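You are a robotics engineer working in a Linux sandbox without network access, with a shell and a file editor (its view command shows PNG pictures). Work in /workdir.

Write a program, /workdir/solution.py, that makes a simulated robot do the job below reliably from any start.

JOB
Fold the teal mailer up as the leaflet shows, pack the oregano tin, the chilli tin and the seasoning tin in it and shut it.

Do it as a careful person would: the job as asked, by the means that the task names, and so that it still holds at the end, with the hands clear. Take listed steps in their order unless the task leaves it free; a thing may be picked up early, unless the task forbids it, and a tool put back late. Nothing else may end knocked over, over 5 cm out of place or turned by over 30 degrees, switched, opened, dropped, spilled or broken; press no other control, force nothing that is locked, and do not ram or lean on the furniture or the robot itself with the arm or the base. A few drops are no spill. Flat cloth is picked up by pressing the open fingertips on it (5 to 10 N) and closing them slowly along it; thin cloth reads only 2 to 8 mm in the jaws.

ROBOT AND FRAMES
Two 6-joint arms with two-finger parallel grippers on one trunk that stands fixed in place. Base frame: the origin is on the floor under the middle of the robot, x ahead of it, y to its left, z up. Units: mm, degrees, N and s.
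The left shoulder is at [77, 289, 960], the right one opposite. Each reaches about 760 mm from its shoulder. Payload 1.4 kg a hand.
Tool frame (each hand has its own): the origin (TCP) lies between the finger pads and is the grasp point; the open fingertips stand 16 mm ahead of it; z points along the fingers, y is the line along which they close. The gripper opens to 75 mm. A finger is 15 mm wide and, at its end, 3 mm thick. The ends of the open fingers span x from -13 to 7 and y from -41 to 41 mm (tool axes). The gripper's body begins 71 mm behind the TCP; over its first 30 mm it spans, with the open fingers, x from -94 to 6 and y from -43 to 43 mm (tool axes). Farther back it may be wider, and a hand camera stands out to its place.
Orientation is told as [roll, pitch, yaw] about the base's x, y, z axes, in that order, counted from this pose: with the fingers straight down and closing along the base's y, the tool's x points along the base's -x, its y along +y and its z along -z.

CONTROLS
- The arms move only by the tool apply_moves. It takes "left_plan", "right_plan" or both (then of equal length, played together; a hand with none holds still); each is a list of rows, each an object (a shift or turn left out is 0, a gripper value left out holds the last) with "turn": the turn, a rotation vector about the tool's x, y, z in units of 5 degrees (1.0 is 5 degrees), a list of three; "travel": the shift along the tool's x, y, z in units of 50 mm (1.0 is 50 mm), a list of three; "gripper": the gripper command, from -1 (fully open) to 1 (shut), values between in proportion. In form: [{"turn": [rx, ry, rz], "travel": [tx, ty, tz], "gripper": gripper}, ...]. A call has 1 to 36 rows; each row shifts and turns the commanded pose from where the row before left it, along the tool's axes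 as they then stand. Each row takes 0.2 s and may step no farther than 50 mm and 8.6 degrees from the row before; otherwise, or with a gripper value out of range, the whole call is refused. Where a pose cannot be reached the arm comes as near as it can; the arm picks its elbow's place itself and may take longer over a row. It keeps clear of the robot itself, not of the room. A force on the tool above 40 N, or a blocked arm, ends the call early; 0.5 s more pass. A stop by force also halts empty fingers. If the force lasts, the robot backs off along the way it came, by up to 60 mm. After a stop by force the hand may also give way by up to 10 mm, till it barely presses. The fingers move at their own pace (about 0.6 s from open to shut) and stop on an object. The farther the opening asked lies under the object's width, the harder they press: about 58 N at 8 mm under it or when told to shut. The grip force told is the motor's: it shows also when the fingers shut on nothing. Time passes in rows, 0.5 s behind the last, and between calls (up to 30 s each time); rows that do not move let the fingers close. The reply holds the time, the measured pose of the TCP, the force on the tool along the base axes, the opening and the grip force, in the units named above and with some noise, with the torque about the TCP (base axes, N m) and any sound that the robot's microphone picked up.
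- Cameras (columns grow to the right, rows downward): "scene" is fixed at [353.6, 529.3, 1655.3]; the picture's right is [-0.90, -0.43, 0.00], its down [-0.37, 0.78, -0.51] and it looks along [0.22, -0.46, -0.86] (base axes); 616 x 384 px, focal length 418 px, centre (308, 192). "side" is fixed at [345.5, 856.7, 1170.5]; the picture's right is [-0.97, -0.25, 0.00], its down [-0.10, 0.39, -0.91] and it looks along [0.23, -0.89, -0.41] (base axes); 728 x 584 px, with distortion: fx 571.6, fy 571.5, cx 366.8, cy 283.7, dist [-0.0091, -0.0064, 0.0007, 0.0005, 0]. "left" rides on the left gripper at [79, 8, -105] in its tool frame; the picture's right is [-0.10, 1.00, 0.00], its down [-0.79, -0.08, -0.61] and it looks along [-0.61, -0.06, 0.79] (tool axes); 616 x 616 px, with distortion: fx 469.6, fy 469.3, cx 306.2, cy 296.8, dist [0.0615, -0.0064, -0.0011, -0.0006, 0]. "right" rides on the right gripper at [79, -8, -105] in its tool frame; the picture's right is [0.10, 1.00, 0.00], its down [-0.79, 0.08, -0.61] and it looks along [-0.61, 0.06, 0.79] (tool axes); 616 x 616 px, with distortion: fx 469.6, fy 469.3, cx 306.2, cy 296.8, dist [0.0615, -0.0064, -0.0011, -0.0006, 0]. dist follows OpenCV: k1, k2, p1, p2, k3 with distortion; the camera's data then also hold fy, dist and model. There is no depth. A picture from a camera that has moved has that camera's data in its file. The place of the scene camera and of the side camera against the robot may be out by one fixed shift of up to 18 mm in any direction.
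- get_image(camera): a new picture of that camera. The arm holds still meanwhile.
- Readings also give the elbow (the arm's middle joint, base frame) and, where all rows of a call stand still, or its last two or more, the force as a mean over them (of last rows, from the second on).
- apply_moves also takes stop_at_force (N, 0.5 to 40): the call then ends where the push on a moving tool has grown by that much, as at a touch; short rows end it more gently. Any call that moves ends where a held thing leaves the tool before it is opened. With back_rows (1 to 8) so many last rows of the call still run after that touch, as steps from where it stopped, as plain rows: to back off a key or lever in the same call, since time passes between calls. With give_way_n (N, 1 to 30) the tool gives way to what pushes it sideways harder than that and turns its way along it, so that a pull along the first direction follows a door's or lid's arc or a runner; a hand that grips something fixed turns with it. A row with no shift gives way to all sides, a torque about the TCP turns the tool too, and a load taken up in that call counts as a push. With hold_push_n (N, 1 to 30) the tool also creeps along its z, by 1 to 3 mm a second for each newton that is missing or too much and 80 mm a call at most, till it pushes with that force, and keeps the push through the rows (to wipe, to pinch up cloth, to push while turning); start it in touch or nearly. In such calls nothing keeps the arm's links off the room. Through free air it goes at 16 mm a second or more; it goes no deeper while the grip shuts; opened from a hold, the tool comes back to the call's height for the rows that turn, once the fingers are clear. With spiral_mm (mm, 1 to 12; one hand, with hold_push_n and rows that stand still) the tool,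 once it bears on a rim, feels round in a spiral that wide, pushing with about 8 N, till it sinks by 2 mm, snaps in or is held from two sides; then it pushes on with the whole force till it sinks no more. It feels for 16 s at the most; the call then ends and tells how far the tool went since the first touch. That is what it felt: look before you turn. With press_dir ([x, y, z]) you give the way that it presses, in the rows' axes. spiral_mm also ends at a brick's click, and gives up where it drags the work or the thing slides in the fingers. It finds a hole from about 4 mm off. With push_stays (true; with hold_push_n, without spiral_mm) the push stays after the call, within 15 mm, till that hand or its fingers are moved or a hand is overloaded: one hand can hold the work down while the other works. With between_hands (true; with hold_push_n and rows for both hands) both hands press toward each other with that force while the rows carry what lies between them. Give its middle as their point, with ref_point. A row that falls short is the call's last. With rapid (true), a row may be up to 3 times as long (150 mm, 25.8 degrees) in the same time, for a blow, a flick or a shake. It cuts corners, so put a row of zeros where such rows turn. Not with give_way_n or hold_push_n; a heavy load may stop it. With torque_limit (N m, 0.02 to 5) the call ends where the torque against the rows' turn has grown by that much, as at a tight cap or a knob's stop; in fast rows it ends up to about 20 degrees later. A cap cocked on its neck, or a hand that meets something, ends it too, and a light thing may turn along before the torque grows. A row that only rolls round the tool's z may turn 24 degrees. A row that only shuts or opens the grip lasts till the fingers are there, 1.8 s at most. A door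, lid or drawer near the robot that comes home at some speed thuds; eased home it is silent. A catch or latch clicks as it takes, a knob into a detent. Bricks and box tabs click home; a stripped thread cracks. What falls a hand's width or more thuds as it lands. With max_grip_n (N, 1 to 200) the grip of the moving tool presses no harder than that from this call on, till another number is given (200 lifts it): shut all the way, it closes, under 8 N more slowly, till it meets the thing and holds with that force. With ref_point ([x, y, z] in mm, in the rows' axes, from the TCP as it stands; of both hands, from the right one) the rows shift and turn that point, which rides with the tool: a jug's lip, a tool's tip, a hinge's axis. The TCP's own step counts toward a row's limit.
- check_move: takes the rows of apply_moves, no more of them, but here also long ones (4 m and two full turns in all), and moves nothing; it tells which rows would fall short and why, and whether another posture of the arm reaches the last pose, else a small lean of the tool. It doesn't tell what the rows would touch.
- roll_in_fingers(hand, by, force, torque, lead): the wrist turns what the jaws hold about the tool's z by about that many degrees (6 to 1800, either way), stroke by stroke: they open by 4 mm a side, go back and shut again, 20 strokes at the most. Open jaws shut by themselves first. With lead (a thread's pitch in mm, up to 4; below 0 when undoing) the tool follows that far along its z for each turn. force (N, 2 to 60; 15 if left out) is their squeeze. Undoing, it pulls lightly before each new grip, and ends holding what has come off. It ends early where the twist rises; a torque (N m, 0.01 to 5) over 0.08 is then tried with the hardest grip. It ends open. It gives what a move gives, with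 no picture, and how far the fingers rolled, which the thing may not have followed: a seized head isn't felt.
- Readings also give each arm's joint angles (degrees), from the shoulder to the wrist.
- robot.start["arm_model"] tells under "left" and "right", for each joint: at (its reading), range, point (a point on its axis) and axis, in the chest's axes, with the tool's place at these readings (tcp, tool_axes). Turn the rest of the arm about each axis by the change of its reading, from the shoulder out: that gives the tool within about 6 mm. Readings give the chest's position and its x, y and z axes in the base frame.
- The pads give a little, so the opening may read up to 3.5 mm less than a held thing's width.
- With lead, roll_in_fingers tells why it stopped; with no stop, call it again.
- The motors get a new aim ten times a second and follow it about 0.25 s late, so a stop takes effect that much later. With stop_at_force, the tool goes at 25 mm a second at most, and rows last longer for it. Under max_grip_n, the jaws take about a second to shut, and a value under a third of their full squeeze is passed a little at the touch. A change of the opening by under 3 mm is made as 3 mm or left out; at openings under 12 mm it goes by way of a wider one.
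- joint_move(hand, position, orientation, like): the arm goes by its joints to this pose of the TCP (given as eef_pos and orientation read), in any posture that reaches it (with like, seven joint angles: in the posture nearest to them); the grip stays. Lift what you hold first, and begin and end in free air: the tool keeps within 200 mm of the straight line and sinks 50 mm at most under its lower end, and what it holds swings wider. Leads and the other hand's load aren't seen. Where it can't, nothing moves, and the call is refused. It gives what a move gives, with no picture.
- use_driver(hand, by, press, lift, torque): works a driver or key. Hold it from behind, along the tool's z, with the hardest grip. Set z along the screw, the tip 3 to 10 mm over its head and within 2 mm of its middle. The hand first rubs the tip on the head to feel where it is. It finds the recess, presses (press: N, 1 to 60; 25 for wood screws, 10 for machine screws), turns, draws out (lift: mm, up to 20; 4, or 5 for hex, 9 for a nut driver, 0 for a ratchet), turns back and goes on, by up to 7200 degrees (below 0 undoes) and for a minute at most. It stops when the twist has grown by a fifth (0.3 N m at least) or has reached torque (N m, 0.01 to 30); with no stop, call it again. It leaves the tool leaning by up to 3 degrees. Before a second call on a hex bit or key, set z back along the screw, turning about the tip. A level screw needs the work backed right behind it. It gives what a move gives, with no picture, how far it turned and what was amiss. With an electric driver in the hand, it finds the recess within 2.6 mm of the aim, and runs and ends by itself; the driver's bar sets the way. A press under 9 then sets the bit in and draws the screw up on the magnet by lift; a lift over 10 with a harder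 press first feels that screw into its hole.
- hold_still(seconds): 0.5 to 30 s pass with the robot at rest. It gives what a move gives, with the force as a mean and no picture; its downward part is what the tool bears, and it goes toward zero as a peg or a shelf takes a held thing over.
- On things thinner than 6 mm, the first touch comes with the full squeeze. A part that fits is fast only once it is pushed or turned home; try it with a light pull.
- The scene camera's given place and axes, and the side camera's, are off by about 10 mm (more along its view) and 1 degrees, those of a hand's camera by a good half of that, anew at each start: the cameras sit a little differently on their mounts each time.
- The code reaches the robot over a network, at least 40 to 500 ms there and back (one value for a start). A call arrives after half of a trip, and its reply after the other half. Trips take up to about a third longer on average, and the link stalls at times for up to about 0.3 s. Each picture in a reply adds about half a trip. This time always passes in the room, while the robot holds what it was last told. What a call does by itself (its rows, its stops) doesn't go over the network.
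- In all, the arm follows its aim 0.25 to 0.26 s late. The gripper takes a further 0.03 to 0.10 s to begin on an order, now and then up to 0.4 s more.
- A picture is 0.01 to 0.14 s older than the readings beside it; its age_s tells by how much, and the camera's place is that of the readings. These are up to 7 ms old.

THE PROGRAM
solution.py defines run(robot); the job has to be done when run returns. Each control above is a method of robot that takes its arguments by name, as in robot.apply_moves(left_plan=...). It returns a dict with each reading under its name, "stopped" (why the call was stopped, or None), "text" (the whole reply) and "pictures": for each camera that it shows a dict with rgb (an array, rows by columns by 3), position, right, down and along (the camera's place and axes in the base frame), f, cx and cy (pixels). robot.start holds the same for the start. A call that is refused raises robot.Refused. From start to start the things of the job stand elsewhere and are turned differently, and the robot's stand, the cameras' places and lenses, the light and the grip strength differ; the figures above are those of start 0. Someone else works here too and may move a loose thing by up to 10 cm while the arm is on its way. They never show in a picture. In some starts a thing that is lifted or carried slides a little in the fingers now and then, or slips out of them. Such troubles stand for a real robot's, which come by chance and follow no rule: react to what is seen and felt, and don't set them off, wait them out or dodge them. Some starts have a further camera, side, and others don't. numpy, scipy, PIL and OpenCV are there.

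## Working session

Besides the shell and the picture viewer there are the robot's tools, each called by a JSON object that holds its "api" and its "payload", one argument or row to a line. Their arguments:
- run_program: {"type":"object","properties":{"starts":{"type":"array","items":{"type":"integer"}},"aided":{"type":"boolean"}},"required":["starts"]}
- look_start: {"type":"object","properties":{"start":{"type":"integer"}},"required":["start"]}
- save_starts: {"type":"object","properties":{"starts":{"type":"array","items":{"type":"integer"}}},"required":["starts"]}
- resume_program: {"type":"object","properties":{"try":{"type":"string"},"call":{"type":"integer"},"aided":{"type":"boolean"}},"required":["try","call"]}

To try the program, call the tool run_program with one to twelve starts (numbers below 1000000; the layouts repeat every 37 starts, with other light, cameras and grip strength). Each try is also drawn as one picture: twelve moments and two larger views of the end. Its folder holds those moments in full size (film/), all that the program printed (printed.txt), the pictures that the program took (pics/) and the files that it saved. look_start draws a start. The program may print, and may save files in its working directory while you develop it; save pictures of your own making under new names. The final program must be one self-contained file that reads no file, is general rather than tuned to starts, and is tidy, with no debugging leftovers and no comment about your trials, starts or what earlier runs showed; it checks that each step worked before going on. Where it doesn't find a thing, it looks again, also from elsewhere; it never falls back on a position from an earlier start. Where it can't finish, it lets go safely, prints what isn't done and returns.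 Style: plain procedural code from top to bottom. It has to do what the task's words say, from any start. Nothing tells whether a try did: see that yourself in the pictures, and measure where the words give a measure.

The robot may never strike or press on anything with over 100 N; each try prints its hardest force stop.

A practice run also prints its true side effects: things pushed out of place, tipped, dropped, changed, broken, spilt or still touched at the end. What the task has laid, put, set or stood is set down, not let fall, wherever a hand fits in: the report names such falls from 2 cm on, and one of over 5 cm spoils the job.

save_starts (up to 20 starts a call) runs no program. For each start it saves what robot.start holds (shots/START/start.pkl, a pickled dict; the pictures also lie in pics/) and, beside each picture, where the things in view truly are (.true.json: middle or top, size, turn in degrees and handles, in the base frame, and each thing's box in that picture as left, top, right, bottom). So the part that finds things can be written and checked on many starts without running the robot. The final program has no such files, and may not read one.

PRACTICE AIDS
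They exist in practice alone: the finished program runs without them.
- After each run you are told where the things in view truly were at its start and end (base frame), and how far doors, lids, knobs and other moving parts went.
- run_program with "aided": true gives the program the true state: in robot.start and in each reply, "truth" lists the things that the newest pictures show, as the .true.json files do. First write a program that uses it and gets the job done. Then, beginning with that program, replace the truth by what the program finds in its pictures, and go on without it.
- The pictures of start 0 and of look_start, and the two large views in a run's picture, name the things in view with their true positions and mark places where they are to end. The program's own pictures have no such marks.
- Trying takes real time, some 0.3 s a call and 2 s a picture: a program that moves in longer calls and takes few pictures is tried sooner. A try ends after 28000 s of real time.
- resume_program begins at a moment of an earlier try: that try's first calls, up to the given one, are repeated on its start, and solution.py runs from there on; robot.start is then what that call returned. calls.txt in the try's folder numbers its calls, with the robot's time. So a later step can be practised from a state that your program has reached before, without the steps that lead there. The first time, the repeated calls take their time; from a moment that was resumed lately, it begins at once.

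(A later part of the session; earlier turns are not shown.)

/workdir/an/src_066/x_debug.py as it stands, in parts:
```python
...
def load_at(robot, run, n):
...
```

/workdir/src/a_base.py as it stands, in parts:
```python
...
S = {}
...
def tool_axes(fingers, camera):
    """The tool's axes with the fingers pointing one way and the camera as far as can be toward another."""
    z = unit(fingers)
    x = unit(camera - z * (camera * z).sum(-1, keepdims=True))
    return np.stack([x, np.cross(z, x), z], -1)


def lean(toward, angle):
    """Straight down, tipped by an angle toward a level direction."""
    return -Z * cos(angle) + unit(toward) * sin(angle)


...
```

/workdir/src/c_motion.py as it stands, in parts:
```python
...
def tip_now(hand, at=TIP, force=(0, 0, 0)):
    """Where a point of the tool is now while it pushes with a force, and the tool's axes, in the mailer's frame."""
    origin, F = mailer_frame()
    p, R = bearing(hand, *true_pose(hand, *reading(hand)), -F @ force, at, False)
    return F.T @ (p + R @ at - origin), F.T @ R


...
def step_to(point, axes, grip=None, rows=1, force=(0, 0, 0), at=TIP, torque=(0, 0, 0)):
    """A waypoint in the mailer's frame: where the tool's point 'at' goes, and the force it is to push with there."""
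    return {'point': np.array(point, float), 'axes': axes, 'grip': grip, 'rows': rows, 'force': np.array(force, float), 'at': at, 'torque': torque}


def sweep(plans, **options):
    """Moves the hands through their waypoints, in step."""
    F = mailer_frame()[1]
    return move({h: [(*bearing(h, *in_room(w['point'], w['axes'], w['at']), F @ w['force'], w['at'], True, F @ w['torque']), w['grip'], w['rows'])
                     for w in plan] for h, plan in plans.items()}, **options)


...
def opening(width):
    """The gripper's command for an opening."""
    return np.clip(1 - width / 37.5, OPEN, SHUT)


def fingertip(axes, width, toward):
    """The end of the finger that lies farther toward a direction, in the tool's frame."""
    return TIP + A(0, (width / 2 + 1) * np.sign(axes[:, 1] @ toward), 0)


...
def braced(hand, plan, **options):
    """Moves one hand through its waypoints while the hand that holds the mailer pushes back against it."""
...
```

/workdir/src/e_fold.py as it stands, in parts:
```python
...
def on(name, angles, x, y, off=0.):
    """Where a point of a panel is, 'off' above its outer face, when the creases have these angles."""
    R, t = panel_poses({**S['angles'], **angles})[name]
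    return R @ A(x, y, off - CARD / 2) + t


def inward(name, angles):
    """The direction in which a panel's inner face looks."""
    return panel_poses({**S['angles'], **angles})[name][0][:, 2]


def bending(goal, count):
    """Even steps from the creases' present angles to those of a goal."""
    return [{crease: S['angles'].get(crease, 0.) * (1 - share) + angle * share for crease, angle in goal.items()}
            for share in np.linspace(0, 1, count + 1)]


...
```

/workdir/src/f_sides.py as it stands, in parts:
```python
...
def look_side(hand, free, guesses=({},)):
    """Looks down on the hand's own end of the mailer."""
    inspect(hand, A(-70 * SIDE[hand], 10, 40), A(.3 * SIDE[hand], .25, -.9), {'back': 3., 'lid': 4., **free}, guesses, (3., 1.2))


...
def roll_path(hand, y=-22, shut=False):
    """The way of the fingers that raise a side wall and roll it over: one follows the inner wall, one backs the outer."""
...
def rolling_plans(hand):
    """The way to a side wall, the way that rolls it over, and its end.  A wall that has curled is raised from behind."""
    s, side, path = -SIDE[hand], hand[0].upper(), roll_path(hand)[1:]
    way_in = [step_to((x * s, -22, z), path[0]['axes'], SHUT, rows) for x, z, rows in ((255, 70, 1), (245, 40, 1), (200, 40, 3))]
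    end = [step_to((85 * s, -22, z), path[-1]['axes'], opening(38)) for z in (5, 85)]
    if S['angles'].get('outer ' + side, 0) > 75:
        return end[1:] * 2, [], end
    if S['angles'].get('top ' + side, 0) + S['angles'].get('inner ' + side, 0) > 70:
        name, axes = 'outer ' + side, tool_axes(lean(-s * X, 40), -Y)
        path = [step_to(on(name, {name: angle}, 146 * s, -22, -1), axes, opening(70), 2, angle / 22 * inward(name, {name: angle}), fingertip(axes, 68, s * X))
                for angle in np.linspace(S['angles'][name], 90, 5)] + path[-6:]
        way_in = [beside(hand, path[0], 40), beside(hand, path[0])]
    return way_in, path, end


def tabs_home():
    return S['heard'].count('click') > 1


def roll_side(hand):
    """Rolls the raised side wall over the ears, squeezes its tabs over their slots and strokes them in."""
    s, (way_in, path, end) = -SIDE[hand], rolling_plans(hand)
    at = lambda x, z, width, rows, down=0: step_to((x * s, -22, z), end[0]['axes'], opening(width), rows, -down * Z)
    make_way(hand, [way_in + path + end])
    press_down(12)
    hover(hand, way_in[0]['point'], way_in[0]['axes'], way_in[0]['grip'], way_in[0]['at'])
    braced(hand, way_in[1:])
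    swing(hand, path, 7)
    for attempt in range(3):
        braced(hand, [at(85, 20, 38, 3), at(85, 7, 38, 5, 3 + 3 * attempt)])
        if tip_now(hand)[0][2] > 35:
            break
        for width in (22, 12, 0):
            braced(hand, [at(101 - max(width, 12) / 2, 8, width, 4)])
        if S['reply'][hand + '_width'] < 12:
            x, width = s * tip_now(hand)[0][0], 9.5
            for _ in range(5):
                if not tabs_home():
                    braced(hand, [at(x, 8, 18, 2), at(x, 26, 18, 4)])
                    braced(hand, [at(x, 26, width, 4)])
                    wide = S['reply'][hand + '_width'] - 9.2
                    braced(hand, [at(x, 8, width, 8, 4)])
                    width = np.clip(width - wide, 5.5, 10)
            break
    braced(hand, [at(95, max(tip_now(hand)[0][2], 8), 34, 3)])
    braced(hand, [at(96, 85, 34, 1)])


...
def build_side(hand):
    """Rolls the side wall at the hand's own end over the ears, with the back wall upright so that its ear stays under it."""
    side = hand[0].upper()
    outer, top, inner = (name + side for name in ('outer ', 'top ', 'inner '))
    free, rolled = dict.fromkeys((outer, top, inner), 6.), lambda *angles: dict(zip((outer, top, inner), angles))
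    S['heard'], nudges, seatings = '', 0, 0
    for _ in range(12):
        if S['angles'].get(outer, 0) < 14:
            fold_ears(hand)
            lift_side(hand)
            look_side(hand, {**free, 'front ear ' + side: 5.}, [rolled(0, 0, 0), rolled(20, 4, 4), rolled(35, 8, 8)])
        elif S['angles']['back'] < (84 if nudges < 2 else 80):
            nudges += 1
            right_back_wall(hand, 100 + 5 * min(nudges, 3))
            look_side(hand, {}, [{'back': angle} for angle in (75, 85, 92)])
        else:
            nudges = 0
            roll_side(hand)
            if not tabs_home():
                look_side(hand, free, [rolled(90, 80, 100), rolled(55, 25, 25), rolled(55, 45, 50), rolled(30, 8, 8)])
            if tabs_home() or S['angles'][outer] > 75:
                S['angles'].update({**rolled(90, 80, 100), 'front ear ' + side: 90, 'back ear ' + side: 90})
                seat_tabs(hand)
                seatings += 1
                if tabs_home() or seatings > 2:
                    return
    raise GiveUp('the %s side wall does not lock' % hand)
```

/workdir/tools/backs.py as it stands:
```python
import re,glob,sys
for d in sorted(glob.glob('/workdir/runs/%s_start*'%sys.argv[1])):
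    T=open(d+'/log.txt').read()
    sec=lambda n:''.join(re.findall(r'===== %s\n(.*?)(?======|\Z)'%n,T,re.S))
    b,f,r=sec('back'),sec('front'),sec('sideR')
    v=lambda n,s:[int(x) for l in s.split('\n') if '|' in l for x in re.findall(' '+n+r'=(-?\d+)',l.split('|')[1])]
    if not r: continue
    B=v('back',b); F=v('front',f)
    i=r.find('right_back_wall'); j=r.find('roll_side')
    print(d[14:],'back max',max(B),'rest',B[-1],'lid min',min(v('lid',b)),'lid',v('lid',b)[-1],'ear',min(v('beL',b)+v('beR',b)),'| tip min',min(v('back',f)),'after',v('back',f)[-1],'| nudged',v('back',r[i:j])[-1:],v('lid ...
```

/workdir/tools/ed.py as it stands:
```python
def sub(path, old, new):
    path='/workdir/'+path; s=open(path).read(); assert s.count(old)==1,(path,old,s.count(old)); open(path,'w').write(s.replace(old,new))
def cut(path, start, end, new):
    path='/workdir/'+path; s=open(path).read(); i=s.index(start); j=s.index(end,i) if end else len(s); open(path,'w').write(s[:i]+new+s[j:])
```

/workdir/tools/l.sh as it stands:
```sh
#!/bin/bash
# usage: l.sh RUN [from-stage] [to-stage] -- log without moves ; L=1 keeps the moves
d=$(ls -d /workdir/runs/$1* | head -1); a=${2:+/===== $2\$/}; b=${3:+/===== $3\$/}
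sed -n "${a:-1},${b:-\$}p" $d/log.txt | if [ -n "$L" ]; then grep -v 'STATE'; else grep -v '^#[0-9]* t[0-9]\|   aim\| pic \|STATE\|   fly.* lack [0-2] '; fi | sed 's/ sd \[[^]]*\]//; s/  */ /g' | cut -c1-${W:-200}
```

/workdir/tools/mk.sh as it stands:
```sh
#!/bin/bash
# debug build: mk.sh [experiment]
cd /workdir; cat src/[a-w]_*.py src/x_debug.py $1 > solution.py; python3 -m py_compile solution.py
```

```bash
cd /workdir; python3 tools/backs.py '06[2-4]' 2>&1 | cut -c1-170; python3 tools/rolls.py '06[34]'; grep -n "overfold(" an/src_06[1345]/e_fold.py | cut -c1-170; for r in runs/06[34]_*; do echo $r $(grep -c FAILED $r/log.txt) $(grep "^OK" $r/log.txt | tail -1 | cut -d' ' -f2); done
```

```text
062_start3 back max 146 rest 83 lid min -36 lid -19 ear -24 | tip min 72 after 72 | nudged [] [] | front max 147 rest 88
063_start0 back max 146 rest 84 lid min -36 lid -19 ear -25 | tip min 72 after 72 | nudged [85] [] | front max 147 rest 88
063_start2 back max 146 rest 84 lid min -33 lid -16 ear -24 | tip min 72 after 72 | nudged [85] [-16] | front max 145 rest 87
063_start3 back max 147 rest 84 lid min -35 lid -17 ear -27 | tip min 72 after 72 | nudged [85] [-14] | front max 145 rest 87
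063_start49 back max 145 rest 83 lid min -34 lid -18 ear -24 | tip min 72 after 72 | nudged [84] [-18] | front max 144 rest 86
063_start5 back max 146 rest 83 lid min -38 lid -20 ear -25 | tip min 72 after 72 | nudged [84] [-16] | front max 146 rest 88
063_start6 back max 145 rest 83 lid min -36 lid -19 ear -22 | tip min 72 after 72 | nudged [86] [-6] | front max 146 rest 87
063_start7 back max 147 rest 86 lid min -35 lid -17 ear -27 | tip min 73 after 78 | nudged [86] [-18] | front max 144 rest 86
063_start8 back max 145 rest 83 lid min -36 lid -17 ear -22 | tip min 71 after 71 | nudged [84] [-12] | front max 147 rest 88
063_start9 back max 145 rest 83 lid min -36 lid -19 ear -22 | tip min 71 after 71 | nudged [84] [] | front max 148 rest 92
064_start10 back max 144 rest 82 lid min -32 lid -13 ear -18 | tip min 71 after 71 | nudged [83] [-13] | front max 146 rest 88
064_start11 back max 146 rest 84 lid min -36 lid -18 ear -25 | tip min 72 after 72 | nudged [85] [] | front max 142 rest 84
064_start13 back max 145 rest 83 lid min -35 lid -18 ear -22 | tip min 72 after 72 | nudged [84] [-18] | front max 147 rest 88
064_start14 back max 143 rest 81 lid min -34 lid -17 ear -18 | tip min 70 after 70 | nudged [83] [] | front max 145 rest 87
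064_start15 back max 144 rest 83 lid min -34 lid -18 ear -20 | tip min 71 after 71 | nudged [86] [-13] | front max 146 rest 87
064_start16 back max 144 rest 82 lid min -35 lid -18 ear -20 | tip min 71 after 71 | nudged [85] [-7] | front max 146 rest 87
064_start17 back max 142 rest 80 lid min -32 lid -15 ear -15 | tip min 70 after 70 | nudged [81] [-11] | front max 147 rest 88
064_start19 back max 145 rest 82 lid min -35 lid -18 ear -22 | tip min 71 after 71 | nudged [85] [-7] | front max 143 rest 86
064_start20 back max 145 rest 82 lid min -36 lid -19 ear -22 | tip min 71 after 71 | nudged [84] [] | front max 144 rest 86
063_start0 R nud [85/-19] vis 84 true 85 front 90 clicks [16, 16] | L nud [] vis 87 true 88 front 90 clicks [14, 14]
063_start1 
063_start2 R nud [85/-16] vis 85 true 85 front 90 clicks [24, 24] | L nud [] vis 88 true 88 front 89 clicks [13, 13]
063_start3 R nud [85/-14] vis 84 true 85 front 90 clicks [24, 24] | L nud [] vis 88 true 89 front 90 clicks [14, 14]
063_start49 R nud [84/-18] vis 84 true 84 front 90 clicks [] | L nud [91/-10] vis 90 true 91 front 88 clicks [14, 14]
063_start5 R nud [84/-16] vis 84 true 84 front 90 clicks [13, 13] | L nud [] vis 87 true 89 front 89 clicks [14, 14]
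063_start6 R nud [84/-16, 86/-6] vis 86 true 86 front 90 clicks [] | L nud [] vis 87 true 88 front 89 clicks [13, 13]
063_start7 R nud [86/-18] vis 86 true 86 front 90 clicks [] | L nud [] vis 85 true 85 front 86 clicks []
063_start8 R nud [84/-15, 84/-12] vis 84 true 84 front 90 clicks [14, 14] | L nud [] vis 87 true 88 front 89 clicks [14, 14]
063_start9 R nud [84/-19] vis 84 true 84 front 90 clicks [] | L nud [91/-15] vis 88 true 88 front 88 clicks [16, 16]
064_start10 R nud [83/-13] vis 85 true 83 front 90 clicks [21, 21] | L nud [] vis 87 true 88 front 90 clicks [11, 11]
064_start11 R nud [84/-18, 85/-18] vis 84 true 85 front 90 clicks [20, 20] | L nud [] vis 87 true 89 front 90 clicks [15, 15]
064_start13 R nud [84/-18, 84/-18] vis 83 true 84 front 90 clicks [21, 21] | L nud [] vis 87 true 89 front 90 clicks [15, 15]
064_start14 R nud [82/-17, 83/-17] vis 83 true 83 front 90 clicks [15, 15] | L nud [] vis 87 true 88 front 89 clicks [15, 15]
064_start15 
064_start16 R nud [83/-18, 85/-7] vis 85 true 85 front 90 clicks [27, 27] | L nud [] vis 88 true 89 front 89 clicks [15, 15]
064_start17 R nud [81/-12, 81/-11] vis 80 true 81 front 89 clicks [33, 33] | L nud [] vis 88 true 88 front 88 clicks [15, 15]
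064_start18 
064_start19 R nud [84/-18, 85/-7] vis 84 true 85 front 90 clicks [18, 18] | L nud [] vis 87 true 88 front 90 clicks [18, 18]
064_start20 R nud [84/-19] vis 84 true 84 front 90 clicks [21, 21] | L nud [] vis 88 true 88 front 90 clicks [15, 15]
an/src_061/e_fold.py:105:def overfold(hand, name, x, start, end=155, most=24):
an/src_061/e_fold.py:162:        overfold('left', 'back', -45, start['back'], 155 + attempt)
an/src_061/e_fold.py:182:        overfold('right', 'front', -30, max(start, 20), 155 + attempt)
an/src_063/e_fold.py:105:def overfold(hand, name, x, start, end=155, most=24):
an/src_063/e_fold.py:162:        overfold('left', 'back', -45, start['back'], 155 + attempt)
an/src_063/e_fold.py:182:        overfold('right', 'front', -30, max(start, 20), 155 + attempt)
an/src_064/e_fold.py:106:def overfold(hand, name, x, start, end=155, most=24):
an/src_064/e_fold.py:166:        overfold('left', 'back', -45, start['back'], 152.5 + attempt)
an/src_064/e_fold.py:186:        overfold('right', 'front', -30, max(start, 20), 153.5 + attempt)
an/src_065/e_fold.py:106:def overfold(hand, name, x, start, end=155, most=24):
an/src_065/e_fold.py:168:        overfold('left', 'back', -45, start['back'], 152.5 + attempt)
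an/src_065/e_fold.py:188:        overfold('right', 'front', -30, max(start, 20), 153.5 + attempt)
runs/063_start0 1 tuck
runs/063_start1 1 back
runs/063_start2 1 tuck
runs/063_start3 1 tuck
runs/063_start49 1 pack
runs/063_start5 1 tuck
runs/063_start6 1 tuck
runs/063_start7 1 pack
runs/063_start8 1 tuck
runs/063_start9 1 tuck
runs/064_start10 1 sideL
runs/064_start11 1 tuck
runs/064_start13 1 pack
runs/064_start14 1 tuck
runs/064_start15 1 earsR
runs/064_start16 1 tuck
runs/064_start17 1 tuck
runs/064_start18 1
runs/064_start19 1 tuck
runs/064_start20 1 tuck
```

```bash
cd /workdir; L=1 W=400 tools/l.sh 063_start1 back | tail -40 | sed 's/M\[[^]]*\] y-*[0-9]* t[0-9]*//' | cut -c1-230 | grep -v aim; for r in 063_start0 063_start7 067_start50 066_start31 067_start57 064_start17 065_start25 067_start23; do echo $r; L=1 W=400 tools/l.sh $r back front | grep -B1 "aim" | tail -2 | sed 's/M\[[^]]*\] y-*[0-9]* t[0-9]*//' | cut -c1-200; done
```

```text
#116 t308 L[-42.2 50.8 54.7] F[-7. 1. 3.] w0.0 R[-30.3 -28.5 -1.4] F[-1. -8. 20.] w0.0 |  back=100 lid=11 
#117 t309 L[-42.8 41.1 51. ] F[-0. 3. 2.] w0.0 R[-30.1 -28.3 -1.1] F[ 1. -5. 19.] w0.0 |  back=111 lid=9 
#118 t310 L[-43. 35.5 46.3] F[5. 9. 0.] w0.0 R[-30.1 -28.4 -1.2] F[ 1. -6. 19.] w0.0 |  back=119 
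#119 t312 L[-43.2 28.8 41.4] F[2. 5. 6.] w0.0 R[-30.3 -28.3 -1.4] F[ -2. -10. 19.] w0.0 |  back=128 lid=-12 tuck=-2 
#120 t313 L[-43.7 24.4 38.1] F[-3. 6. 7.] w0.0 R[-30.1 -27.6 -0.4] F[ 4. -5. 17.] w0.0 |  back=134 lid=-20 tuck=-4 
#121 t314 L[-43.3 22.5 36.1] F[ 4. 10. 9.] w0.0 R[-30.3 -27.6 -0.8] F[ 1. -7. 20.] w0.0 |  back=137 beL=-4 beR=-4 lid=-24 tuck=-4 
#122 t315 L[-43.7 20.6 33.3] F[ 2. 9. 11.] w0.0 R[-30.5 -27.5 -0.7] F[ -2. -10. 20.] w0.0 |  back=140 beL=-11 beR=-11 lid=-28 tuck=-4 
#123 t316 L[-43.9 18.5 30.8] F[ 1. 9. 15.] w0.0 R[-30.4 -27.4 -0.7] F[-0. -6. 17.] w0.0 |  back=144 beL=-21 beR=-21 lid=-33 tuck=-4 
#124 t318 L[-44.1 17.2 27.4] F[-1. 10. 16.] w0.0 R[-30.4 -27.4 -0.7] F[-1. -7. 17.] w0.0 |  back=148 beL=-31 beR=-31 lid=-37 tuck=-4 
#126 t335 L[-44.4 165.4 40.5] F[ 1. 0. -0.] w0.0 R[-23.7 -16.4 10.3] F[ 1. 1. -2.] w0.0 |  back=111 beL=-38 beR~-68 lid=-22 tuck~-4 stopped in row 17 (right hand): the arm was blocked (forearm on something outside); the commanded 
 fly left size 110 lack 0 ends [51.7 50.5] ['survey', 'inspect', 'raise_back_wall']
#127 t343 L[-75.3 42.8 215.9] F[-5. 3. -3.] w0.0 |  back=91 beL=-38 beR~-68 lid=-22 
#129 t349 L[-35.2 104.5 260.3] F[4. 2. 1.] w0.0 |  back=91 beL=-38 beR~-68 lid=-22 
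#130 look 306/336 m244 [1.6 7.2 0.9] back=90(0.5) lid=-20(0.8) tuck=-2(0.6) back ear L=-10(4.9) back ear R=-10(5.0) |  back=91 beL=-38 beR~-68 lid=-22
#131 t354 R[-39.3 -42.5 14.9] F[-1. -3. -2.] w0.0 |  back=91 beL=-38 beR~-68 lid=-22 
OK back #131 265s wait 440 cpu 39
===== front
#132 t357 R[ -35. -175.9 26.7] F[1. 1. 1.] w0.0 |  back=91 beL~-38 beR~-68 lid=-22 
#133 t361 L[-181.9 339.7 183.9] F[2. 1. 2.] w0.0 |  back=91 beL=-38 beR~-68 lid~-22 
#134 t363 R[ -29.9 -166.3 31.6] F[-6. -2. 3.] w0.0 |  back=91 beL=-38 beR~-68 lid~-22 
#135 t366 L[-36.5 72.9 257.3] F[-0. 1. -3.] w0.0 |  back=91 beL~-38 beR~-68 lid=-22 
#136 t368 L[-33.3 72. 211.1] F[ 4. -1. 4.] w0.0 |  back=91 beL=-38 beR~-68 lid=-22 
#137 t372 L[-34.8 176.5 174.5] F[ 3. -0. 1.] w0.0 |  back=77 beL=-34 beR~-68 lid=-24 
#138 look 65/103 m131 [-1.2 3.3 -0.6] floor=6(0.4) back=76(2.2) lid=-19(2.6) |  back=77 beL=-34 beR~-68 lid=-24
#139 t375 L[-34. 193.9 161.2] F[-1. -1. 1.] w0.0 |  back=77 beL=-31 beR~-68 lid=-24 
#140 look 38/78 m179 [2.3 2.8 1.3] floor=3(0.9) back=69(2.6) lid=-19(2.6) |  back=77 beL=-31 beR~-68 lid=-24
#141 t380 L[-33.8 209.4 146. ] F[ 0. -1. 1.] w0.0 |  back=77 beL=-31 beR~-68 lid=-24 
#142 look 11/39 m217 [-1. 0.5 0.5] floor=19(2.6) back=79(3.1) lid=-18(2.6) |  back=77 beL=-31 beR~-68 lid=-24
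#143 t385 L[-34.6 224. 129.5] F[ 2. -0. 1.] w0.0 |  back=77 beL=-31 beR~-68 lid=-24 
#144 look 7/25 m252 [ 43.7 147. 42.2] floor=17(2.8) back=63(3.8) lid=-19(3.0) |  back=77 beL=-31 beR~-68 lid=-24
FAILED front GiveUp('the front wall does not come off the table')
063_start0
#128 t308 L[-42.5 16.4 27.4] F[ 4. 9. 17.] w0.0 R[-31. -24.4 0.9] F[ 2. -6. 18.] w0.0 |  back=146 beL=-25 beR=-25 lid=-36 tuck=-4 
 aim [-45. 13.8 25.3] f 20.3 lag 5.0 [-3.5 -1.5 -4.8]
063_start7
#129 t304 L[-44. 17.3 27.1] F[ 2. 10. 17.] w0.0 R[-34.9 -23.8 -1.4] F[ 0. -6. 18.] w0.0 |  back=147 beL=-27 beR=-27 lid=-35 tuck=-5 
 aim [-45. 13.8 25.3] f 21.2 lag 5.9 [-1.2 -2.7 -5.2]
067_start50
#149 t366 L[-42.7 16.9 29.9] F[ 3. 7. 17.] w0.0 g45 R[-33.3 -22.6 1.2] F[ 1. -8. 20.] w0.0 g45 |  back=145 beL=-23 beR=-23 lid=-34 tuck=-5 
 aim [-45. 14.9 27.3] f 20.0 lag 4.5 [-2.5 -1.2 -4.5]
066_start31
#139 t349 L[-43.1 17.4 27.8] F[-2. 10. 15.] w0.0 g42 R[-33.6 -25.7 -0.5] F[ 1. -7. 19.] w0.0 g41 |  back=143 beL=-16 lid=-32 tuck=-4 
 aim [-45. 14.9 27.3] f 18.0 lag 3.0 [-2.2 -1.8 -2.5]
067_start57
#452 t1198 L[-42.6 17.7 27.8] F[ 3. 10. 15.] w0.0 g43 R[-27.3 -18.9 -1. ] F[ 0. -7. 20.] w0.0 g43 |  back=143 beL=-18 lid=-35 tuck=-4 
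 aim [-45. 14.9 27.3] f 18.6 lag 3.7 [-2.9 -2.3 -3. ]
064_start17
#127 t340 L[-42.6 17.8 28.1] F[ 2. 10. 12.] w0.0 R[-33.3 -25.1 0.3] F[-1. -6. 21.] w0.0 |  back=142 beL=-15 lid=-32 tuck=-4 
 aim [-45. 14.9 27.3] f 18.1 lag 3.2 [-2.8 -2.6 -2.3]
065_start25
#126 t306 L[-42. 17.9 28.3] F[ 3. 9. 16.] w0.0 R[-35.1 -25.9 -1.5] F[ 0. -6. 19.] w0.0 |  back=142 beL=-16 beR~-8 lid=-32 tuck=-4 
 aim [-45. 14.9 27.3] f 18.0 lag 4.4 [-4.1 -2.6 -3.6]
067_start23
#163 t444 L[-42. 19. 27.7] F[ 5. 11. 15.] w0.0 g43 R[-28.7 -27.8 -0.5] F[ 1. -10. 20.] w0.0 g43 |  back=146 beL=-24 beR=-24 lid=-37 tuck=-4 
 aim [-45. 14.9 27.3] f 19.6 lag 4.6 [-3.8 -3.8 -3.2]
```

```bash
cd /workdir; cat > /tmp/b2.py <<'E'
import re,glob,sys,numpy as np
rows=[]
for d in sorted(glob.glob('/workdir/runs/06[2-7]_start*')):
    T=open(d+'/log.txt').read()
    sec=lambda n:''.join(re.findall(r'===== %s\n(.*?)(?======|\Z)'%n,T,re.S))
    b=sec('back').split('\n')
    k=[i for i,l in enumerate(b) if l.startswith('   aim')]
    if not k: continue
    k=k[-1]; f,lag=map(float,re.search(r'f (\S+) lag (\S+)',b[k]).groups()); aim=re.search(r'\[(.*?)\]',b[k])[1].split()
    g=lambda n,l:int((re.search(' '+n+r'[=~](-?\d+)',l.split('|')[1]) or [0,0])[1])
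    tip=list(map(float,re.search(r'L\[(.*?)\]',b[k-1])[1].split())); F=list(map(float,re.search(r'F\[(.*?)\]',b[k-1])[1].split()))
    lk=[l for l in b[k:] if ' look ' in l]
    if not lk: continue
    vis=re.search(r'back=(\d+)',lk[0])[1]
    rows.append((f,d[14:],aim[2],lag,tip,F,g('back',b[k-1]),g('beL',b[k-1]),g('back',lk[0]),vis))
for r in sorted(rows): print(*r)
E
python3 /tmp/b2.py
```

```text
17.5 066_start33 27.3 2.5 [-43.5, 16.9, 27.8] [4.0, 10.0, 14.0] 144 -20 82 82
17.6 065_start22 27.3 3.9 [-43.9, 16.0, 28.3] [6.0, 9.0, 13.0] 144 -19 82 81
17.6 067_start34 27.3 4.1 [-42.7, 17.1, 29.2] [3.0, 9.0, 14.0] 144 -19 82 81
17.7 065_start28 27.3 4.4 [-41.3, 16.0, 29.5] [4.0, 7.0, 16.0] 145 -22 84 83
18.0 065_start25 27.3 4.4 [-42.0, 17.9, 28.3] [3.0, 9.0, 16.0] 142 -16 81 79
18.0 066_start31 27.3 3.0 [-43.1, 17.4, 27.8] [-2.0, 10.0, 15.0] 143 -16 81 80
18.1 064_start10 27.3 3.8 [-43.3, 16.9, 28.7] [0.0, 9.0, 15.0] 144 -18 82 82
18.1 064_start17 27.3 3.2 [-42.6, 17.8, 28.1] [2.0, 10.0, 12.0] 142 -15 80 80
18.1 067_start1 27.3 3.4 [-41.7, 18.4, 28.4] [6.0, 12.0, 13.0] 144 -20 82 81
18.2 065_start21 27.3 4.4 [-43.1, 17.7, 28.2] [0.0, 10.0, 15.0] 145 -23 84 83
18.2 065_start30 27.3 4.0 [-44.6, 17.9, 28.7] [1.0, 9.0, 14.0] 144 -19 82 82
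18.2 066_start36 27.3 3.0 [-45.3, 16.5, 27.5] [1.0, 9.0, 15.0] 144 -19 82 81
18.3 065_start24 27.3 3.3 [-42.2, 16.5, 28.5] [3.0, 8.0, 15.0] 144 -20 82 81
18.4 065_start18 27.3 3.9 [-41.7, 16.9, 28.6] [1.0, 8.0, 18.0] 145 -21 82 82
18.4 065_start4 27.3 5.9 [-43.1, 20.4, 28.5] [-2.0, 9.0, 13.0] 143 -16 81 80
18.4 066_start7 27.3 2.0 [-45.3, 19.0, 26.8] [6.0, 10.0, 14.0] 145 -23 84 84
18.5 064_start13 27.3 4.0 [-43.1, 17.4, 29.0] [3.0, 10.0, 14.0] 145 -22 83 83
18.5 067_start33 27.3 3.4 [-42.3, 17.5, 28.0] [3.0, 9.0, 15.0] 144 -20 82 81
18.6 066_start10 27.3 4.4 [-43.7, 18.1, 28.2] [3.0, 9.0, 16.0] 144 -20 83 82
18.6 067_start57 27.3 3.7 [-42.6, 17.7, 27.8] [3.0, 10.0, 15.0] 143 -18 81 82
18.7 065_start27 27.3 4.5 [-43.0, 17.2, 28.7] [3.0, 9.0, 15.0] 144 -20 82 81
18.7 067_start37 27.3 3.6 [-43.0, 17.7, 28.2] [6.0, 10.0, 15.0] 145 -22 83 82
18.9 064_start20 27.3 4.4 [-42.7, 16.9, 29.0] [-2.0, 8.0, 18.0] 145 -22 83 82
18.9 066_start1 27.3 5.0 [-42.9, 18.3, 28.6] [2.0, 9.0, 17.0] 145 -22 83 82
18.9 066_start32 27.3 4.4 [-41.8, 18.1, 28.2] [5.0, 10.0, 13.0] 143 -17 81 80
19.0 067_start39 27.3 4.8 [-43.4, 16.9, 29.4] [1.0, 9.0, 14.0] 145 -22 83 82
19.0 067_start63 27.3 4.4 [-42.0, 18.2, 28.6] [6.0, 12.0, 14.0] 145 -22 83 83
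19.1 062_start3 25.3 4.0 [-42.5, 17.1, 26.8] [0.0, 10.0, 19.0] 146 -24 83 82
19.1 064_start19 27.3 4.4 [-43.0, 17.7, 28.7] [2.0, 9.0, 16.0] 145 -22 83 82
19.2 063_start5 25.3 4.9 [-43.1, 16.6, 27.2] [3.0, 9.0, 17.0] 146 -25 83 83
19.2 065_start29 27.3 4.1 [-44.1, 16.4, 29.0] [1.0, 9.0, 14.0] 145 -22 83 82
19.2 066_start35 27.3 5.6 [-41.1, 18.7, 29.2] [3.0, 10.0, 15.0] 144 -20 82 82
19.3 063_start3 25.3 3.7 [-42.2, 15.2, 27.1] [2.0, 9.0, 19.0] 147 -27 84 83
19.4 065_start26 25.7 5.0 [-43.6, 16.8, 27.6] [5.0, 11.0, 16.0] 146 -26 84 83
19.4 067_start52 27.3 4.0 [-42.6, 17.5, 28.2] [3.0, 9.0, 16.0] 144 -21 82 82
19.5 064_start11 27.3 4.4 [-40.9, 17.5, 28.1] [6.0, 12.0, 15.0] 146 -25 84 82
19.6 063_start9 25.3 5.6 [-42.1, 18.4, 27.5] [-0.0, 8.0, 17.0] 145 -22 83 82
19.6 067_start23 27.3 4.6 [-42.0, 19.0, 27.7] [5.0, 11.0, 15.0] 146 -24 83 82
19.7 064_start14 27.3 5.0 [-43.0, 17.6, 29.0] [5.0, 11.0, 15.0] 143 -18 81 81
19.7 064_start15 27.3 4.9 [-42.1, 17.7, 28.9] [0.0, 8.0, 16.0] 144 -20 83 82
19.8 063_start6 25.3 4.8 [-43.2, 16.4, 27.0] [2.0, 8.0, 16.0] 145 -22 83 83
19.8 063_start8 25.3 4.8 [-41.6, 17.8, 27.0] [4.0, 11.0, 18.0] 145 -22 83 82
19.9 064_start16 27.3 4.1 [-42.4, 18.0, 28.5] [6.0, 10.0, 14.0] 144 -20 82 82
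20.0 067_start50 27.3 4.5 [-42.7, 16.9, 29.9] [3.0, 7.0, 17.0] 145 -23 83 82
20.1 063_start1 25.3 5.0 [-44.1, 17.2, 27.4] [-1.0, 10.0, 16.0] 148 -31 91 90
20.2 063_start49 25.3 5.1 [-43.2, 17.0, 26.4] [-3.0, 9.0, 16.0] 145 -24 84 82
20.3 063_start0 25.3 5.0 [-42.5, 16.4, 27.4] [4.0, 9.0, 17.0] 146 -25 84 84
21.2 063_start7 25.3 5.9 [-44.0, 17.3, 27.1] [2.0, 10.0, 17.0] 147 -27 86 85
22.3 063_start2 25.3 7.1 [-44.0, 20.1, 26.9] [2.0, 10.0, 17.0] 146 -24 84 83
```

```bash
cd /workdir; grep -h "stopped in" runs/06[567]_*/log.txt | sed 's/.*stopped in row [0-9]*//' | cut -c1-120 | sed 's/[0-9.]\+/N/g' | sort | uniq -c | sort -rn | head; grep "^#31[56] \|^#30[89] " runs/067_start50/log.txt | sed 's/.*stopped/stopped/'; L=1 W=400 tools/l.sh 066_start31 sideR | awk '/^#296 /,/^#322 /' | sed 's/M\[[^]]*\] y-*[0-9]* t[0-9]*//; s/ beL[=~]-*[0-9]*//; s/ feL[=~]-*[0-9]*//; s/ L\[[^]]*\] F\[[^]]*\] w[0-9.]* g[0-9]*//' | grep -v "aim" | cut -c1-170; grep "^OK" runs/067_start57/log.txt runs/066_start31/log.txt
```

```text
    105  (right hand): the held thing left the tool; the commanded pose is now the measured one
     51  (left hand): the held thing left the tool; the commanded pose is now the measured one
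      2  (right hand): the arm was blocked (forearm on something outside); the commanded pose is now the measured one
      1  (right hand): the force on the tool passed its limit at N N (the readings are from after the stop); the commanded pose
stopped in row 4 (right hand): the held thing left the tool; the commanded pose is now the measured one
stopped in row 3 (right hand): the held thing left the tool; the commanded pose is now the measured one
stopped in row 4 (right hand): the held thing left the tool; the commanded pose is now the measured one
stopped in row 2 (right hand): the held thing left the tool; the commanded pose is now the measured one
#296 t725 R[ 81.4 -21.9 62.7] F[-2. 3. 2.] w56.9 g0 |  back=82 beR=93 feR=98 front=90 inR=13 lid~-12 outR=91 topR=69 
#297 t726 R[ 79.1 -21.5 56.7] F[ 5. -4. 2.] w53.6 g0 |  back=82 beR=94 feR=98 front=90 inR=20 lid~-12 outR=91 topR=76 
#298 t727 R[ 76.7 -21.8 47.4] F[ 5. -2. 3.] w48.6 g0 |  back=83 beR=96 feR=98 front=90 inR=29 lid~-12 outR=91 topR=82 
#299 t728 R[ 79.9 -21.8 42.5] F[ 3. -2. 4.] w41.8 g0 |  back=83 beR=95 feR=98 front=90 inR=41 lid~-12 outR=91 topR=83 
#300 t729 R[ 84.6 -22. 36.4] F[ 4. -1. 3.] w32.0 g1 |  back=84 beR=94 feR=98 front=90 inR=56 lid~-12 outR=90 topR=85 
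#301 t730 R[ 90.3 -21.5 28.4] F[-1. 0. 2.] w22.0 g2 |  back=84 beR=90 feR=92 front=90 inR=72 lid~-12 outR=89 topR=89 
#302 t732 R[ 84.6 -20.9 4.3] F[-8. 5. -0.] w38.2 g0 |  back=84 beR=89 feR=91 front=90 inR=68 lid~-12 outR=89 topR=88 
#303 t734 R[ 91.7 -20.4 4.8] F[-0. -0. 0.] w22.7 g0 |  back=83 beR=89 feR=90 front=90 inR=93 lid~-12 outR=89 topR=77 stopped in row 4 (right hand): the held thing left th
#304 t736 R[ 95.4 -19.9 5.4] F[-10. 6. -4.] w11.9 g1 |  back=83 beR=90 feR=90 front=90 inR=108 lid~-12 outR=90 topR=70 
#305 t737 R[ 96.4 -21. 5.2] F[-3. 2. 1.] w8.6 g54 |  back=83 beR=90 feR=90 front=90 inR=111 lid~-12 outR=90 topR=69 
#306 t740 R[ 94.9 -19.3 20.6] F[ 7. -6. -1.] w14.8 g1 |  back=83 beR=90 feR=90 front=90 inR=102 lid~-12 outR=90 topR=71 
#307 t741 R[ 96.2 -20.1 20.6] F[-0. -0. 0.] w13.0 g1 |  back=83 beR=90 feR=90 front=90 inR=108 lid~-12 outR=90 topR=69 stopped in row 3 (right hand): the held thing left 
#308 t743 R[ 94.9 -20.2 21.2] F[-9. 7. 1.] w10.8 g5 |  back=83 beR=90 feR=90 front=90 inR=108 lid~-12 outR=90 topR=69 stopped in row 2 (right hand): the held thing left t
#309 t744 R[ 92.6 -20.7 21.5] F[-7. 4. 0.] w18.4 g1 |  back=83 beR=89 feR=90 front=90 inR=100 lid~-12 outR=89 topR=70 
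#310 t746 R[ 96.7 -19.2 21.2] F[-3. 0. -0.] w8.6 g35 |  back=83 beR=90 feR=90 front=90 inR=111 lid~-12 outR=90 topR=69 
#311 t748 R[ 96.4 -19.9 18.8] F[ 1. -2. 8.] w8.6 g35 |  back=83 beR=90 feR=90 front=90 inR=111 lid~-12 outR=90 topR=69 
#312 t750 R[ 93.5 -18.1 22.9] F[ 0. -0. -0.] w17.6 g1 |  back=82 beR=89 feR=90 front=90 inR=100 lid~-12 outR=89 topR=69 
#313 t752 R[ 96.7 -18.4 23.4] F[-1. 1. 0.] w8.6 g32 |  back=83 beR=90 feR=90 front=90 inR=111 lid~-12 outR=90 topR=69 
#314 t754 R[ 96.6 -19.5 21. ] F[-2. 0. 10.] w8.6 g32 |  back=83 beR=90 feR=90 front=90 inR=112 lid~-12 outR=90 topR=68 
#315 t756 R[ 95.2 -19. 19.5] F[-0. 0. -1.] w17.6 g1 |  back=83 beR=89 feR=90 front=90 inR=103 lid~-12 outR=89 topR=69 
#316 t758 R[ 97.6 -18.9 19.9] F[ 5. -4. -0.] w8.6 g34 |  back=83 beR=90 feR=90 front=90 inR=111 lid~-12 outR=90 topR=69 
#317 t760 R[ 96.5 -20.2 18.3] F[-2. 2. 6.] w8.6 g34 |  back=83 beR=90 feR=90 front=90 inR=112 lid~-12 outR=90 topR=68 
#318 t762 R[ 93.7 -19.1 19.9] F[-10. 7. -2.] w17.6 g0 |  back=82 beR=89 feR=90 front=90 inR=102 lid~-12 outR=89 topR=70 
#319 t764 R[ 97. -20.1 19.4] F[-1. 2. 0.] w9.0 g9 |  back=83 beR=90 feR=90 front=90 inR=111 lid~-12 outR=90 topR=69 
#320 t766 R[ 97.3 -20.4 16.8] F[-2. -1. 10.] w9.0 g9 |  back=83 beR=90 feR=90 front=90 inR=111 lid~-12 outR=90 topR=69 
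#321 t768 R[ 94.8 -20.1 16.5] F[-6. 4. -1.] w34.2 g0 |  back=83 beR=89 feR=90 front=90 inR=96 lid~-12 outR=89 topR=69 
#322 t769 R[ 99.4 -23. 78.5] F[-0. -1. -4.] w34.2 g0 |  back~83 beR=86 feR=90 front=90 inR=66 lid~-12 outR=52 topR=48 
runs/067_start57/log.txt:OK bearings #72 119s wait 106 cpu 12
runs/067_start57/log.txt:OK layout #94 87s wait 181 cpu 21
runs/067_start57/log.txt:OK back #459 1181s wait 1237 cpu 140
runs/067_start57/log.txt:OK front #492 85s wait 1317 cpu 145
runs/066_start31/log.txt:OK bearings #72 120s wait 109 cpu 10
runs/066_start31/log.txt:OK layout #102 100s wait 198 cpu 20
runs/066_start31/log.txt:OK back #146 154s wait 343 cpu 30
runs/066_start31/log.txt:OK front #179 79s wait 415 cpu 35
runs/066_start31/log.txt:OK sideR #381 982s wait 1356 cpu 74
runs/066_start31/log.txt:OK sideL #472 369s wait 1712 cpu 87
runs/066_start31/log.txt:OK pack #538 136s wait 1841 cpu 94
runs/066_start31/log.txt:OK wingR #589 246s wait 2075 cpu 107
runs/066_start31/log.txt:OK wingL #636 268s wait 2331 cpu 119
runs/066_start31/log.txt:OK tuck #653 125s wait 2452 cpu 123
runs/066_start31/log.txt:OK shut #705 156s wait 2599 cpu 132
```

```bash
cd /workdir; cp -r src an/src_067; cat > exp/s2.py <<'E'
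def run(robot):
    load_at(robot, '066_start31', 305)
    hand = 'right'; s = 1; S['heard'] = ''
    axes = roll_path(hand)[-1]['axes']
    at = lambda x, z, width, rows, down=0: step_to((x * s, -22, z), axes, opening(width), rows, -down * Z)
    x = s * tip_now(hand)[0][0]
    for grip in (4, 7, 11):
        if not tabs_home():
            braced(hand, [at(x, 8, 18, 2), at(x, 28, 18, 4)])
            sweep({hand: [at(x, 28, 0, 10)]}, max_grip_n=grip)
            sweep({hand: [at(x, 28, 0, 3)]})
            braced(hand, [at(x, 8, 0, 8, 2 * grip)])
            braced(hand, [at(x, 8, 0, 4, 2 * grip + 4)])
    sweep({hand: [at(95, max(tip_now(hand)[0][2], 8), 34, 3)]}, max_grip_n=200)
    braced(hand, [at(96, 85, 34, 1)])
E
tools/mk.sh exp/s2.py
```

```text
(no output)
```

{"api": "resume_program", "payload": {
  "try": "066_start31",
  "call": 305,
  "aided": true
}}

```text
start 31: the program ran to its end; ended at 773 s after 17 calls; force stops 0; side effects: gift front is still touched; picture: runs/068_start31/film.png
truly, at the start (base frame, mm): teal mailer middle [333.0, 223.0, 741.0], turned -105.0 degrees; oregano tin middle [374.0, -300.0, 753.0], turned -54.0 degrees; teal mailer inside top [337.0, 222.0, 743.0], turned -105.0 degrees; chilli tin middle [443.0, -262.0, 753.0], turned -71.0 degrees; seasoning tin middle [511.0, -225.0, 753.0], turned -57.0 degrees; teal mailer right outer wall middle [300.0, 97.0, 741.0], turned to -0.0 degrees (shut 90.0, open 0.0); narrow packing tray middle [443.0, -262.0, 745.0], turned -61.0 degrees; teal mailer right wall top middle [291.0, 63.0, 741.0], turned to 0.0 degrees (shut 90.0, open 0.0); teal mailer right back ear middle [389.0, 83.0, 741.0], turned to 0.0 degrees (shut 90.0, open 0.0); teal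 mailer right front ear middle [216.0, 128.0, 741.0], turned to -0.0 degrees (shut 90.0, open 0.0); teal mailer right inner wall middle [283.0, 30.0, 741.0], turned to 0.0 degrees (shut 90.0, open 0.0); teal mailer back wall middle [421.0, 200.0, 741.0], turned to -0.0 degrees (shut 90.0, open 0.0); teal mailer front wall middle [246.0, 246.0, 741.0], turned to 0.0 degrees (shut 90.0, open 0.0); teal mailer right lid wing middle [479.0, 70.0, 741.0], turned to 0.0 degrees (shut 90.0, open 0.0); teal mailer lid middle [507.0, 177.0, 741.0], turned to -0.0 degrees (shut 90.0, open 0.0); teal mailer left outer wall middle [366.0, 348.0, 741.0], turned to -0.0 degrees (shut 90.0, open 0.0)
truly, at the end (base frame, mm): teal mailer middle [413.0, 165.0, 742.0], turned -95.0 degrees; oregano tin middle [374.0, -300.0, 753.0], turned -54.0 degrees; teal mailer inside top [417.0, 165.0, 743.0], turned -95.0 degrees; chilli tin middle [443.0, -262.0, 753.0], turned -71.0 degrees; seasoning tin middle [511.0, -225.0, 753.0], turned -57.0 degrees; teal mailer right wall top middle [404.0, 70.0, 805.0], turned to 77.3 degrees (shut 90.0, open 0.0); teal mailer left front ear middle [360.0, 291.0, 772.0], turned to -13.7 degrees (shut 90.0, open 0.0); teal mailer right front ear middle [372.0, 73.0, 772.0], turned to 89.5 degrees (shut 90.0, open 0.0); teal mailer right inner wall middle [405.0, 74.0, 775.0], turned to 101.9 degrees (shut 90.0, open 0.0); teal mailer right outer wall middle [404.0, 67.0, 773.0], turned to 89.7 degrees (shut 90.0, open 0.0); teal mailer front wall middle [354.0, 171.0, 773.0], turned to 89.7 degrees (shut 90.0, open 0.0); teal mailer right back ear middle [441.0, 67.0, 775.0], turned to 89.5 degrees (shut 90.0, open 0.0); teal mailer left outer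 wall middle [426.0, 294.0, 742.0], turned to 0.4 degrees (shut 90.0, open 0.0); teal mailer right lid wing middle [487.0, 47.0, 859.0], turned to 1.4 degrees (shut 90.0, open 0.0); teal mailer left wall top middle [429.0, 329.0, 742.0], turned to -0.0 degrees (shut 90.0, open 0.0); teal mailer left back ear middle [490.0, 279.0, 771.0], turned to -7.0 degrees (shut 90.0, open 0.0)
truly, parts that move: teal mailer right outer wall turns from 90 (shut) to 0 (open) degrees: -0 at the start, -0 to 90.6 on the way, 89.7 at the end; teal mailer right wall top turns from 90 (shut) to 0 (open) degrees: 0 at the start, 0 to 89.2 on the way, 77.3 at the end; teal mailer right back ear turns from 90 (shut) to 0 (open) degrees: 0 at the start, -7.1 to 145.9 on the way, 89.5 at the end; teal mailer right front ear turns from 90 (shut) to 0 (open) degrees: -0 at the start, -28.3 to 163.7 on the way, 89.5 at the end; teal mailer right inner wall turns from 90 (shut) to 0 (open) degrees: 0 at the start, 0 to 111.2 on the way, 101.9 at the end; teal mailer back wall turns from 90 (shut) to 0 (open) degrees: -0 at the start, -0 to 142.8 on the way, 83.4 at the end; teal mailer front wall turns from 90 (shut) to 0 (open) degrees: 0 at the start, -0.1 to 147.1 on the way, 89.7 at the end; teal mailer right lid wing turns from 90 (shut) to 0 (open) degrees: 0 at the start, 0 to 1.5 on the way, 1.4 at the end
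```

```bash
cd /workdir; cat > tools/s.sh <<'E'
#!/bin/bash
# side-wall view of a log
L=1 W=400 /workdir/tools/l.sh "$@" | sed 's/M\[[^]]*\] y-*[0-9]* t[0-9]*//; s/ beL[=~]-*[0-9]*//; s/ feL[=~]-*[0-9]*//; s/ L\[[^]]*\] F\[[^]]*\] w[0-9.]* g[0-9]*//' | grep -v " aim" | cut -c1-175
E
chmod +x tools/s.sh; tools/s.sh 068
```

```text
#306 t740 R[ 94.8 -20.3 23.5] F[ 9. -6. -1.] w14.8 g1 |  back=83 beR=90 feR=90 front=90 inR=102 outR=89 topR=71 
#307 t742 R[ 94.7 -20.2 25.5] F[ 1. 1. -0.] w13.3 g5 |  back=83 beR=90 feR=90 front=90 inR=103 outR=90 topR=71 
#308 t744 R[ 94.7 -20.2 25.5] F[ 0. -0. -0.] w13.3 g5 |  back=83 beR=90 feR=90 front=90 inR=103 outR=90 topR=71 
#309 t746 R[ 94.2 -22.1 20.4] F[ 3. -1. 10.] w13.3 g6 |  back=83 beR=90 feR=90 front=90 inR=103 outR=90 topR=71 
#310 t748 R[ 94.7 -22.6 4.5] F[-2. 2. -0.] w9.0 g38 |  back=83 beR=90 feR=90 front=90 inR=110 outR=90 topR=70 stopped in row 4 (right hand): the held thing left the tool; the 
#311 t750 R[ 92.8 -22.4 19.3] F[-10. 6. -2.] w17.6 g0 |  back=83 beR=89 feR=90 front=90 inR=103 outR=89 topR=69 
#312 t754 R[ 97.1 -22. 20.2] F[ 9. -6. 0.] w9.0 g8 |  back=83 beR=90 feR=90 front=90 inR=111 outR=90 topR=69 
#313 t755 R[ 96. -22.4 20.4] F[ 1. -0. 0.] w9.0 g9 |  back=83 beR=90 feR=90 front=90 inR=111 outR=90 topR=69 
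#314 t758 R[ 95.6 -25.9 7.8] F[ 8. -3. 15.] w9.4 g10 |  back=83 beR=90 feR=90 front=90 inR=104 outR=90 topR=76 
#315 t759 R[ 96.6 -24.6 0.2] F[-2. 1. 16.] w9.4 g9 |  back=84 beR=90 feR=90 front=90 inR=101 outR=90 topR=79 
#316 t761 R[ 99.2 -22.7 17.8] F[-0. -0. -1.] w18.4 g0 |  back=84 beR=90 feR=90 front=90 inR=101 outR=90 topR=78 
#317 t765 R[ 96.2 -21.9 18.9] F[-4. 2. -1.] w8.6 g31 |  back=83 beR=90 feR=90 front=90 inR=103 outR=90 topR=77 
#318 t766 R[ 96.2 -21.9 18.9] F[-3. 1. 0.] w8.6 g32 |  back=83 beR=90 feR=90 front=90 inR=103 outR=90 topR=77 
#319 t768 R[ 98.2 -26.2 11.3] F[-0. 0. 24.] w8.6 g31 |  back=83 beR=90 feR=90 front=90 inR=103 outR=90 topR=77 
#320 t770 R[ 98.9 -29. 6.1] F[ 3. -4. 27.] w8.6 g31 |  back=83 beR=90 feR=90 front=90 inR=102 outR=90 topR=78 
#321 t771 R[ 99. -23. 9.4] F[-3. 3. 0.] w33.8 g0 |  back=83 beR=90 feR=90 front=90 inR=102 outR=90 topR=77 
#322 t773 R[ 98.8 -22.3 75.5] F[ 1. 0. -2.] w33.8 g0 |  back~83 beR=90 feR=90 front=90 inR=102 outR=90 topR=77 
```

```bash
cd /workdir; cat > /tmp/e.py <<'E'
exec(open('/workdir/tools/ed.py').read())
f='src/f_sides.py'
sub(f,"""        name, axes = 'outer ' + side, tool_axes(lean(-s * X, 40), -Y)
        path = [step_to(on(name, {name: angle}, 146 * s, -22, -1), axes, opening(70), 2, angle / 22 * inward(name, {name: angle}), fingertip(axes, 68, s * X))
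                for angle in np.linspace(S['angles'][name], 90, 5)] + path[-6:]
""","""        name, axes = 'outer ' + side, tool_axes(lean(-s * X, 40), -Y)
        path = [step_to(on(name, angles, 141 * s, -22, -1), axes, opening(70), 3, .6 * k * inward(name, angles), fingertip(axes, 68, s * X))
                for k, angles in enumerate(bending({name: 90}, 4))] + path[-6:]
""")
cut(f,"            x, width = s * tip_now(hand)[0][0], 9.5","    braced(hand, [at(96, 85, 34, 1)])","""            x = s * tip_now(hand)[0][0]
            for _ in range(3):
                if not tabs_home():
                    braced(hand, [at(x, 8, 16, 2), at(x, 29, 16, 4)])
                    sweep({hand: [at(x, 29, 0, 10)]}, max_grip_n=7)
                    drag = min(2 * S['reply'][hand + '_grasp_force'], 22)
                    braced(hand, [at(x, 10, 0, 8, drag), at(x, 10, 0, 3, drag + 4)])
            break
    sweep({hand: [at(95, max(tip_now(hand)[0][2], 8), 34, 4)]}, max_grip_n=200)
""")
sub(f,"100 + 5 * min(nudges, 3)","110 if nudges < 2 else 115")
sub('src/e_fold.py',"152.5 + attempt","153.3 + attempt")
E
python3 /tmp/e.py; cat tools/ed.py; sed -n '/^def roll_side/,/^def seat_tabs/p' src/f_sides.py
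cat > exp/s2.py <<'E'
def run(robot):
    load_at(robot, '066_start31', 305)
    hand = 'right'; s = 1; S['heard'] = ''
    axes = roll_path(hand)[-1]['axes']
    at = lambda x, z, width, rows, down=0: step_to((x * s, -22, z), axes, opening(width), rows, -down * Z)
    sweep({hand: [at(95, 8, 34, 3)]}, max_grip_n=200)
    braced(hand, [at(96, 85, 34, 1)])
    S['angles'].update({'outer R': 52, 'top R': 50, 'inner R': 57})
    look_side(hand, {})
    build_side(hand)
E
tools/mk.sh exp/s2.py
```

```text
def sub(path, old, new):
    path='/workdir/'+path; s=open(path).read(); assert s.count(old)==1,(path,old,s.count(old)); open(path,'w').write(s.replace(old,new))
def cut(path, start, end, new):
    path='/workdir/'+path; s=open(path).read(); i=s.index(start); j=s.index(end,i) if end else len(s); open(path,'w').write(s[:i]+new+s[j:])
def roll_side(hand):
    """Rolls the raised side wall over the ears, squeezes its tabs over their slots and strokes them in."""
    s, (way_in, path, end) = -SIDE[hand], rolling_plans(hand)
    at = lambda x, z, width, rows, down=0: step_to((x * s, -22, z), end[0]['axes'], opening(width), rows, -down * Z)
    make_way(hand, [way_in + path + end])
    press_down(12)
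    hover(hand, way_in[0]['point'], way_in[0]['axes'], way_in[0]['grip'], way_in[0]['at'])
    braced(hand, way_in[1:])
    swing(hand, path, 7)
    for attempt in range(3):
        braced(hand, [at(85, 20, 38, 3), at(85, 7, 38, 5, 3 + 3 * attempt)])
        if tip_now(hand)[0][2] > 35:
            break
        for width in (22, 12, 0):
            braced(hand, [at(101 - max(width, 12) / 2, 8, width, 4)])
        if S['reply'][hand + '_width'] < 12:
            x = s * tip_now(hand)[0][0]
            for _ in range(3):
                if not tabs_home():
                    braced(hand, [at(x, 8, 16, 2), at(x, 29, 16, 4)])
                    sweep({hand: [at(x, 29, 0, 10)]}, max_grip_n=7)
                    drag = min(2 * S['reply'][hand + '_grasp_force'], 22)
                    braced(hand, [at(x, 10, 0, 8, drag), at(x, 10, 0, 3, drag + 4)])
            break
    sweep({hand: [at(95, max(tip_now(hand)[0][2], 8), 34, 4)]}, max_grip_n=200)
    braced(hand, [at(96, 85, 34, 1)])


def seat_tabs(hand):
```

```bash
cd /workdir; cat > /tmp/e.py <<'E'
exec(open('/workdir/tools/ed.py').read())
f='src/f_sides.py'
sub(f,"""                    braced(hand, [at(x, 8, 16, 2), at(x, 29, 16, 4)])
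                    sweep({hand: [at(x, 29, 0, 10)]}, max_grip_n=7)
""","""                    sweep({hand: [at(x, 8, 17, 4), at(x, 29, 17, 4)]}, max_grip_n=7)
                    braced(hand, [at(x, 29, 0, 10)])
""")
E
python3 /tmp/e.py; tools/mk.sh exp/s2.py
```

```text
(no output)
```

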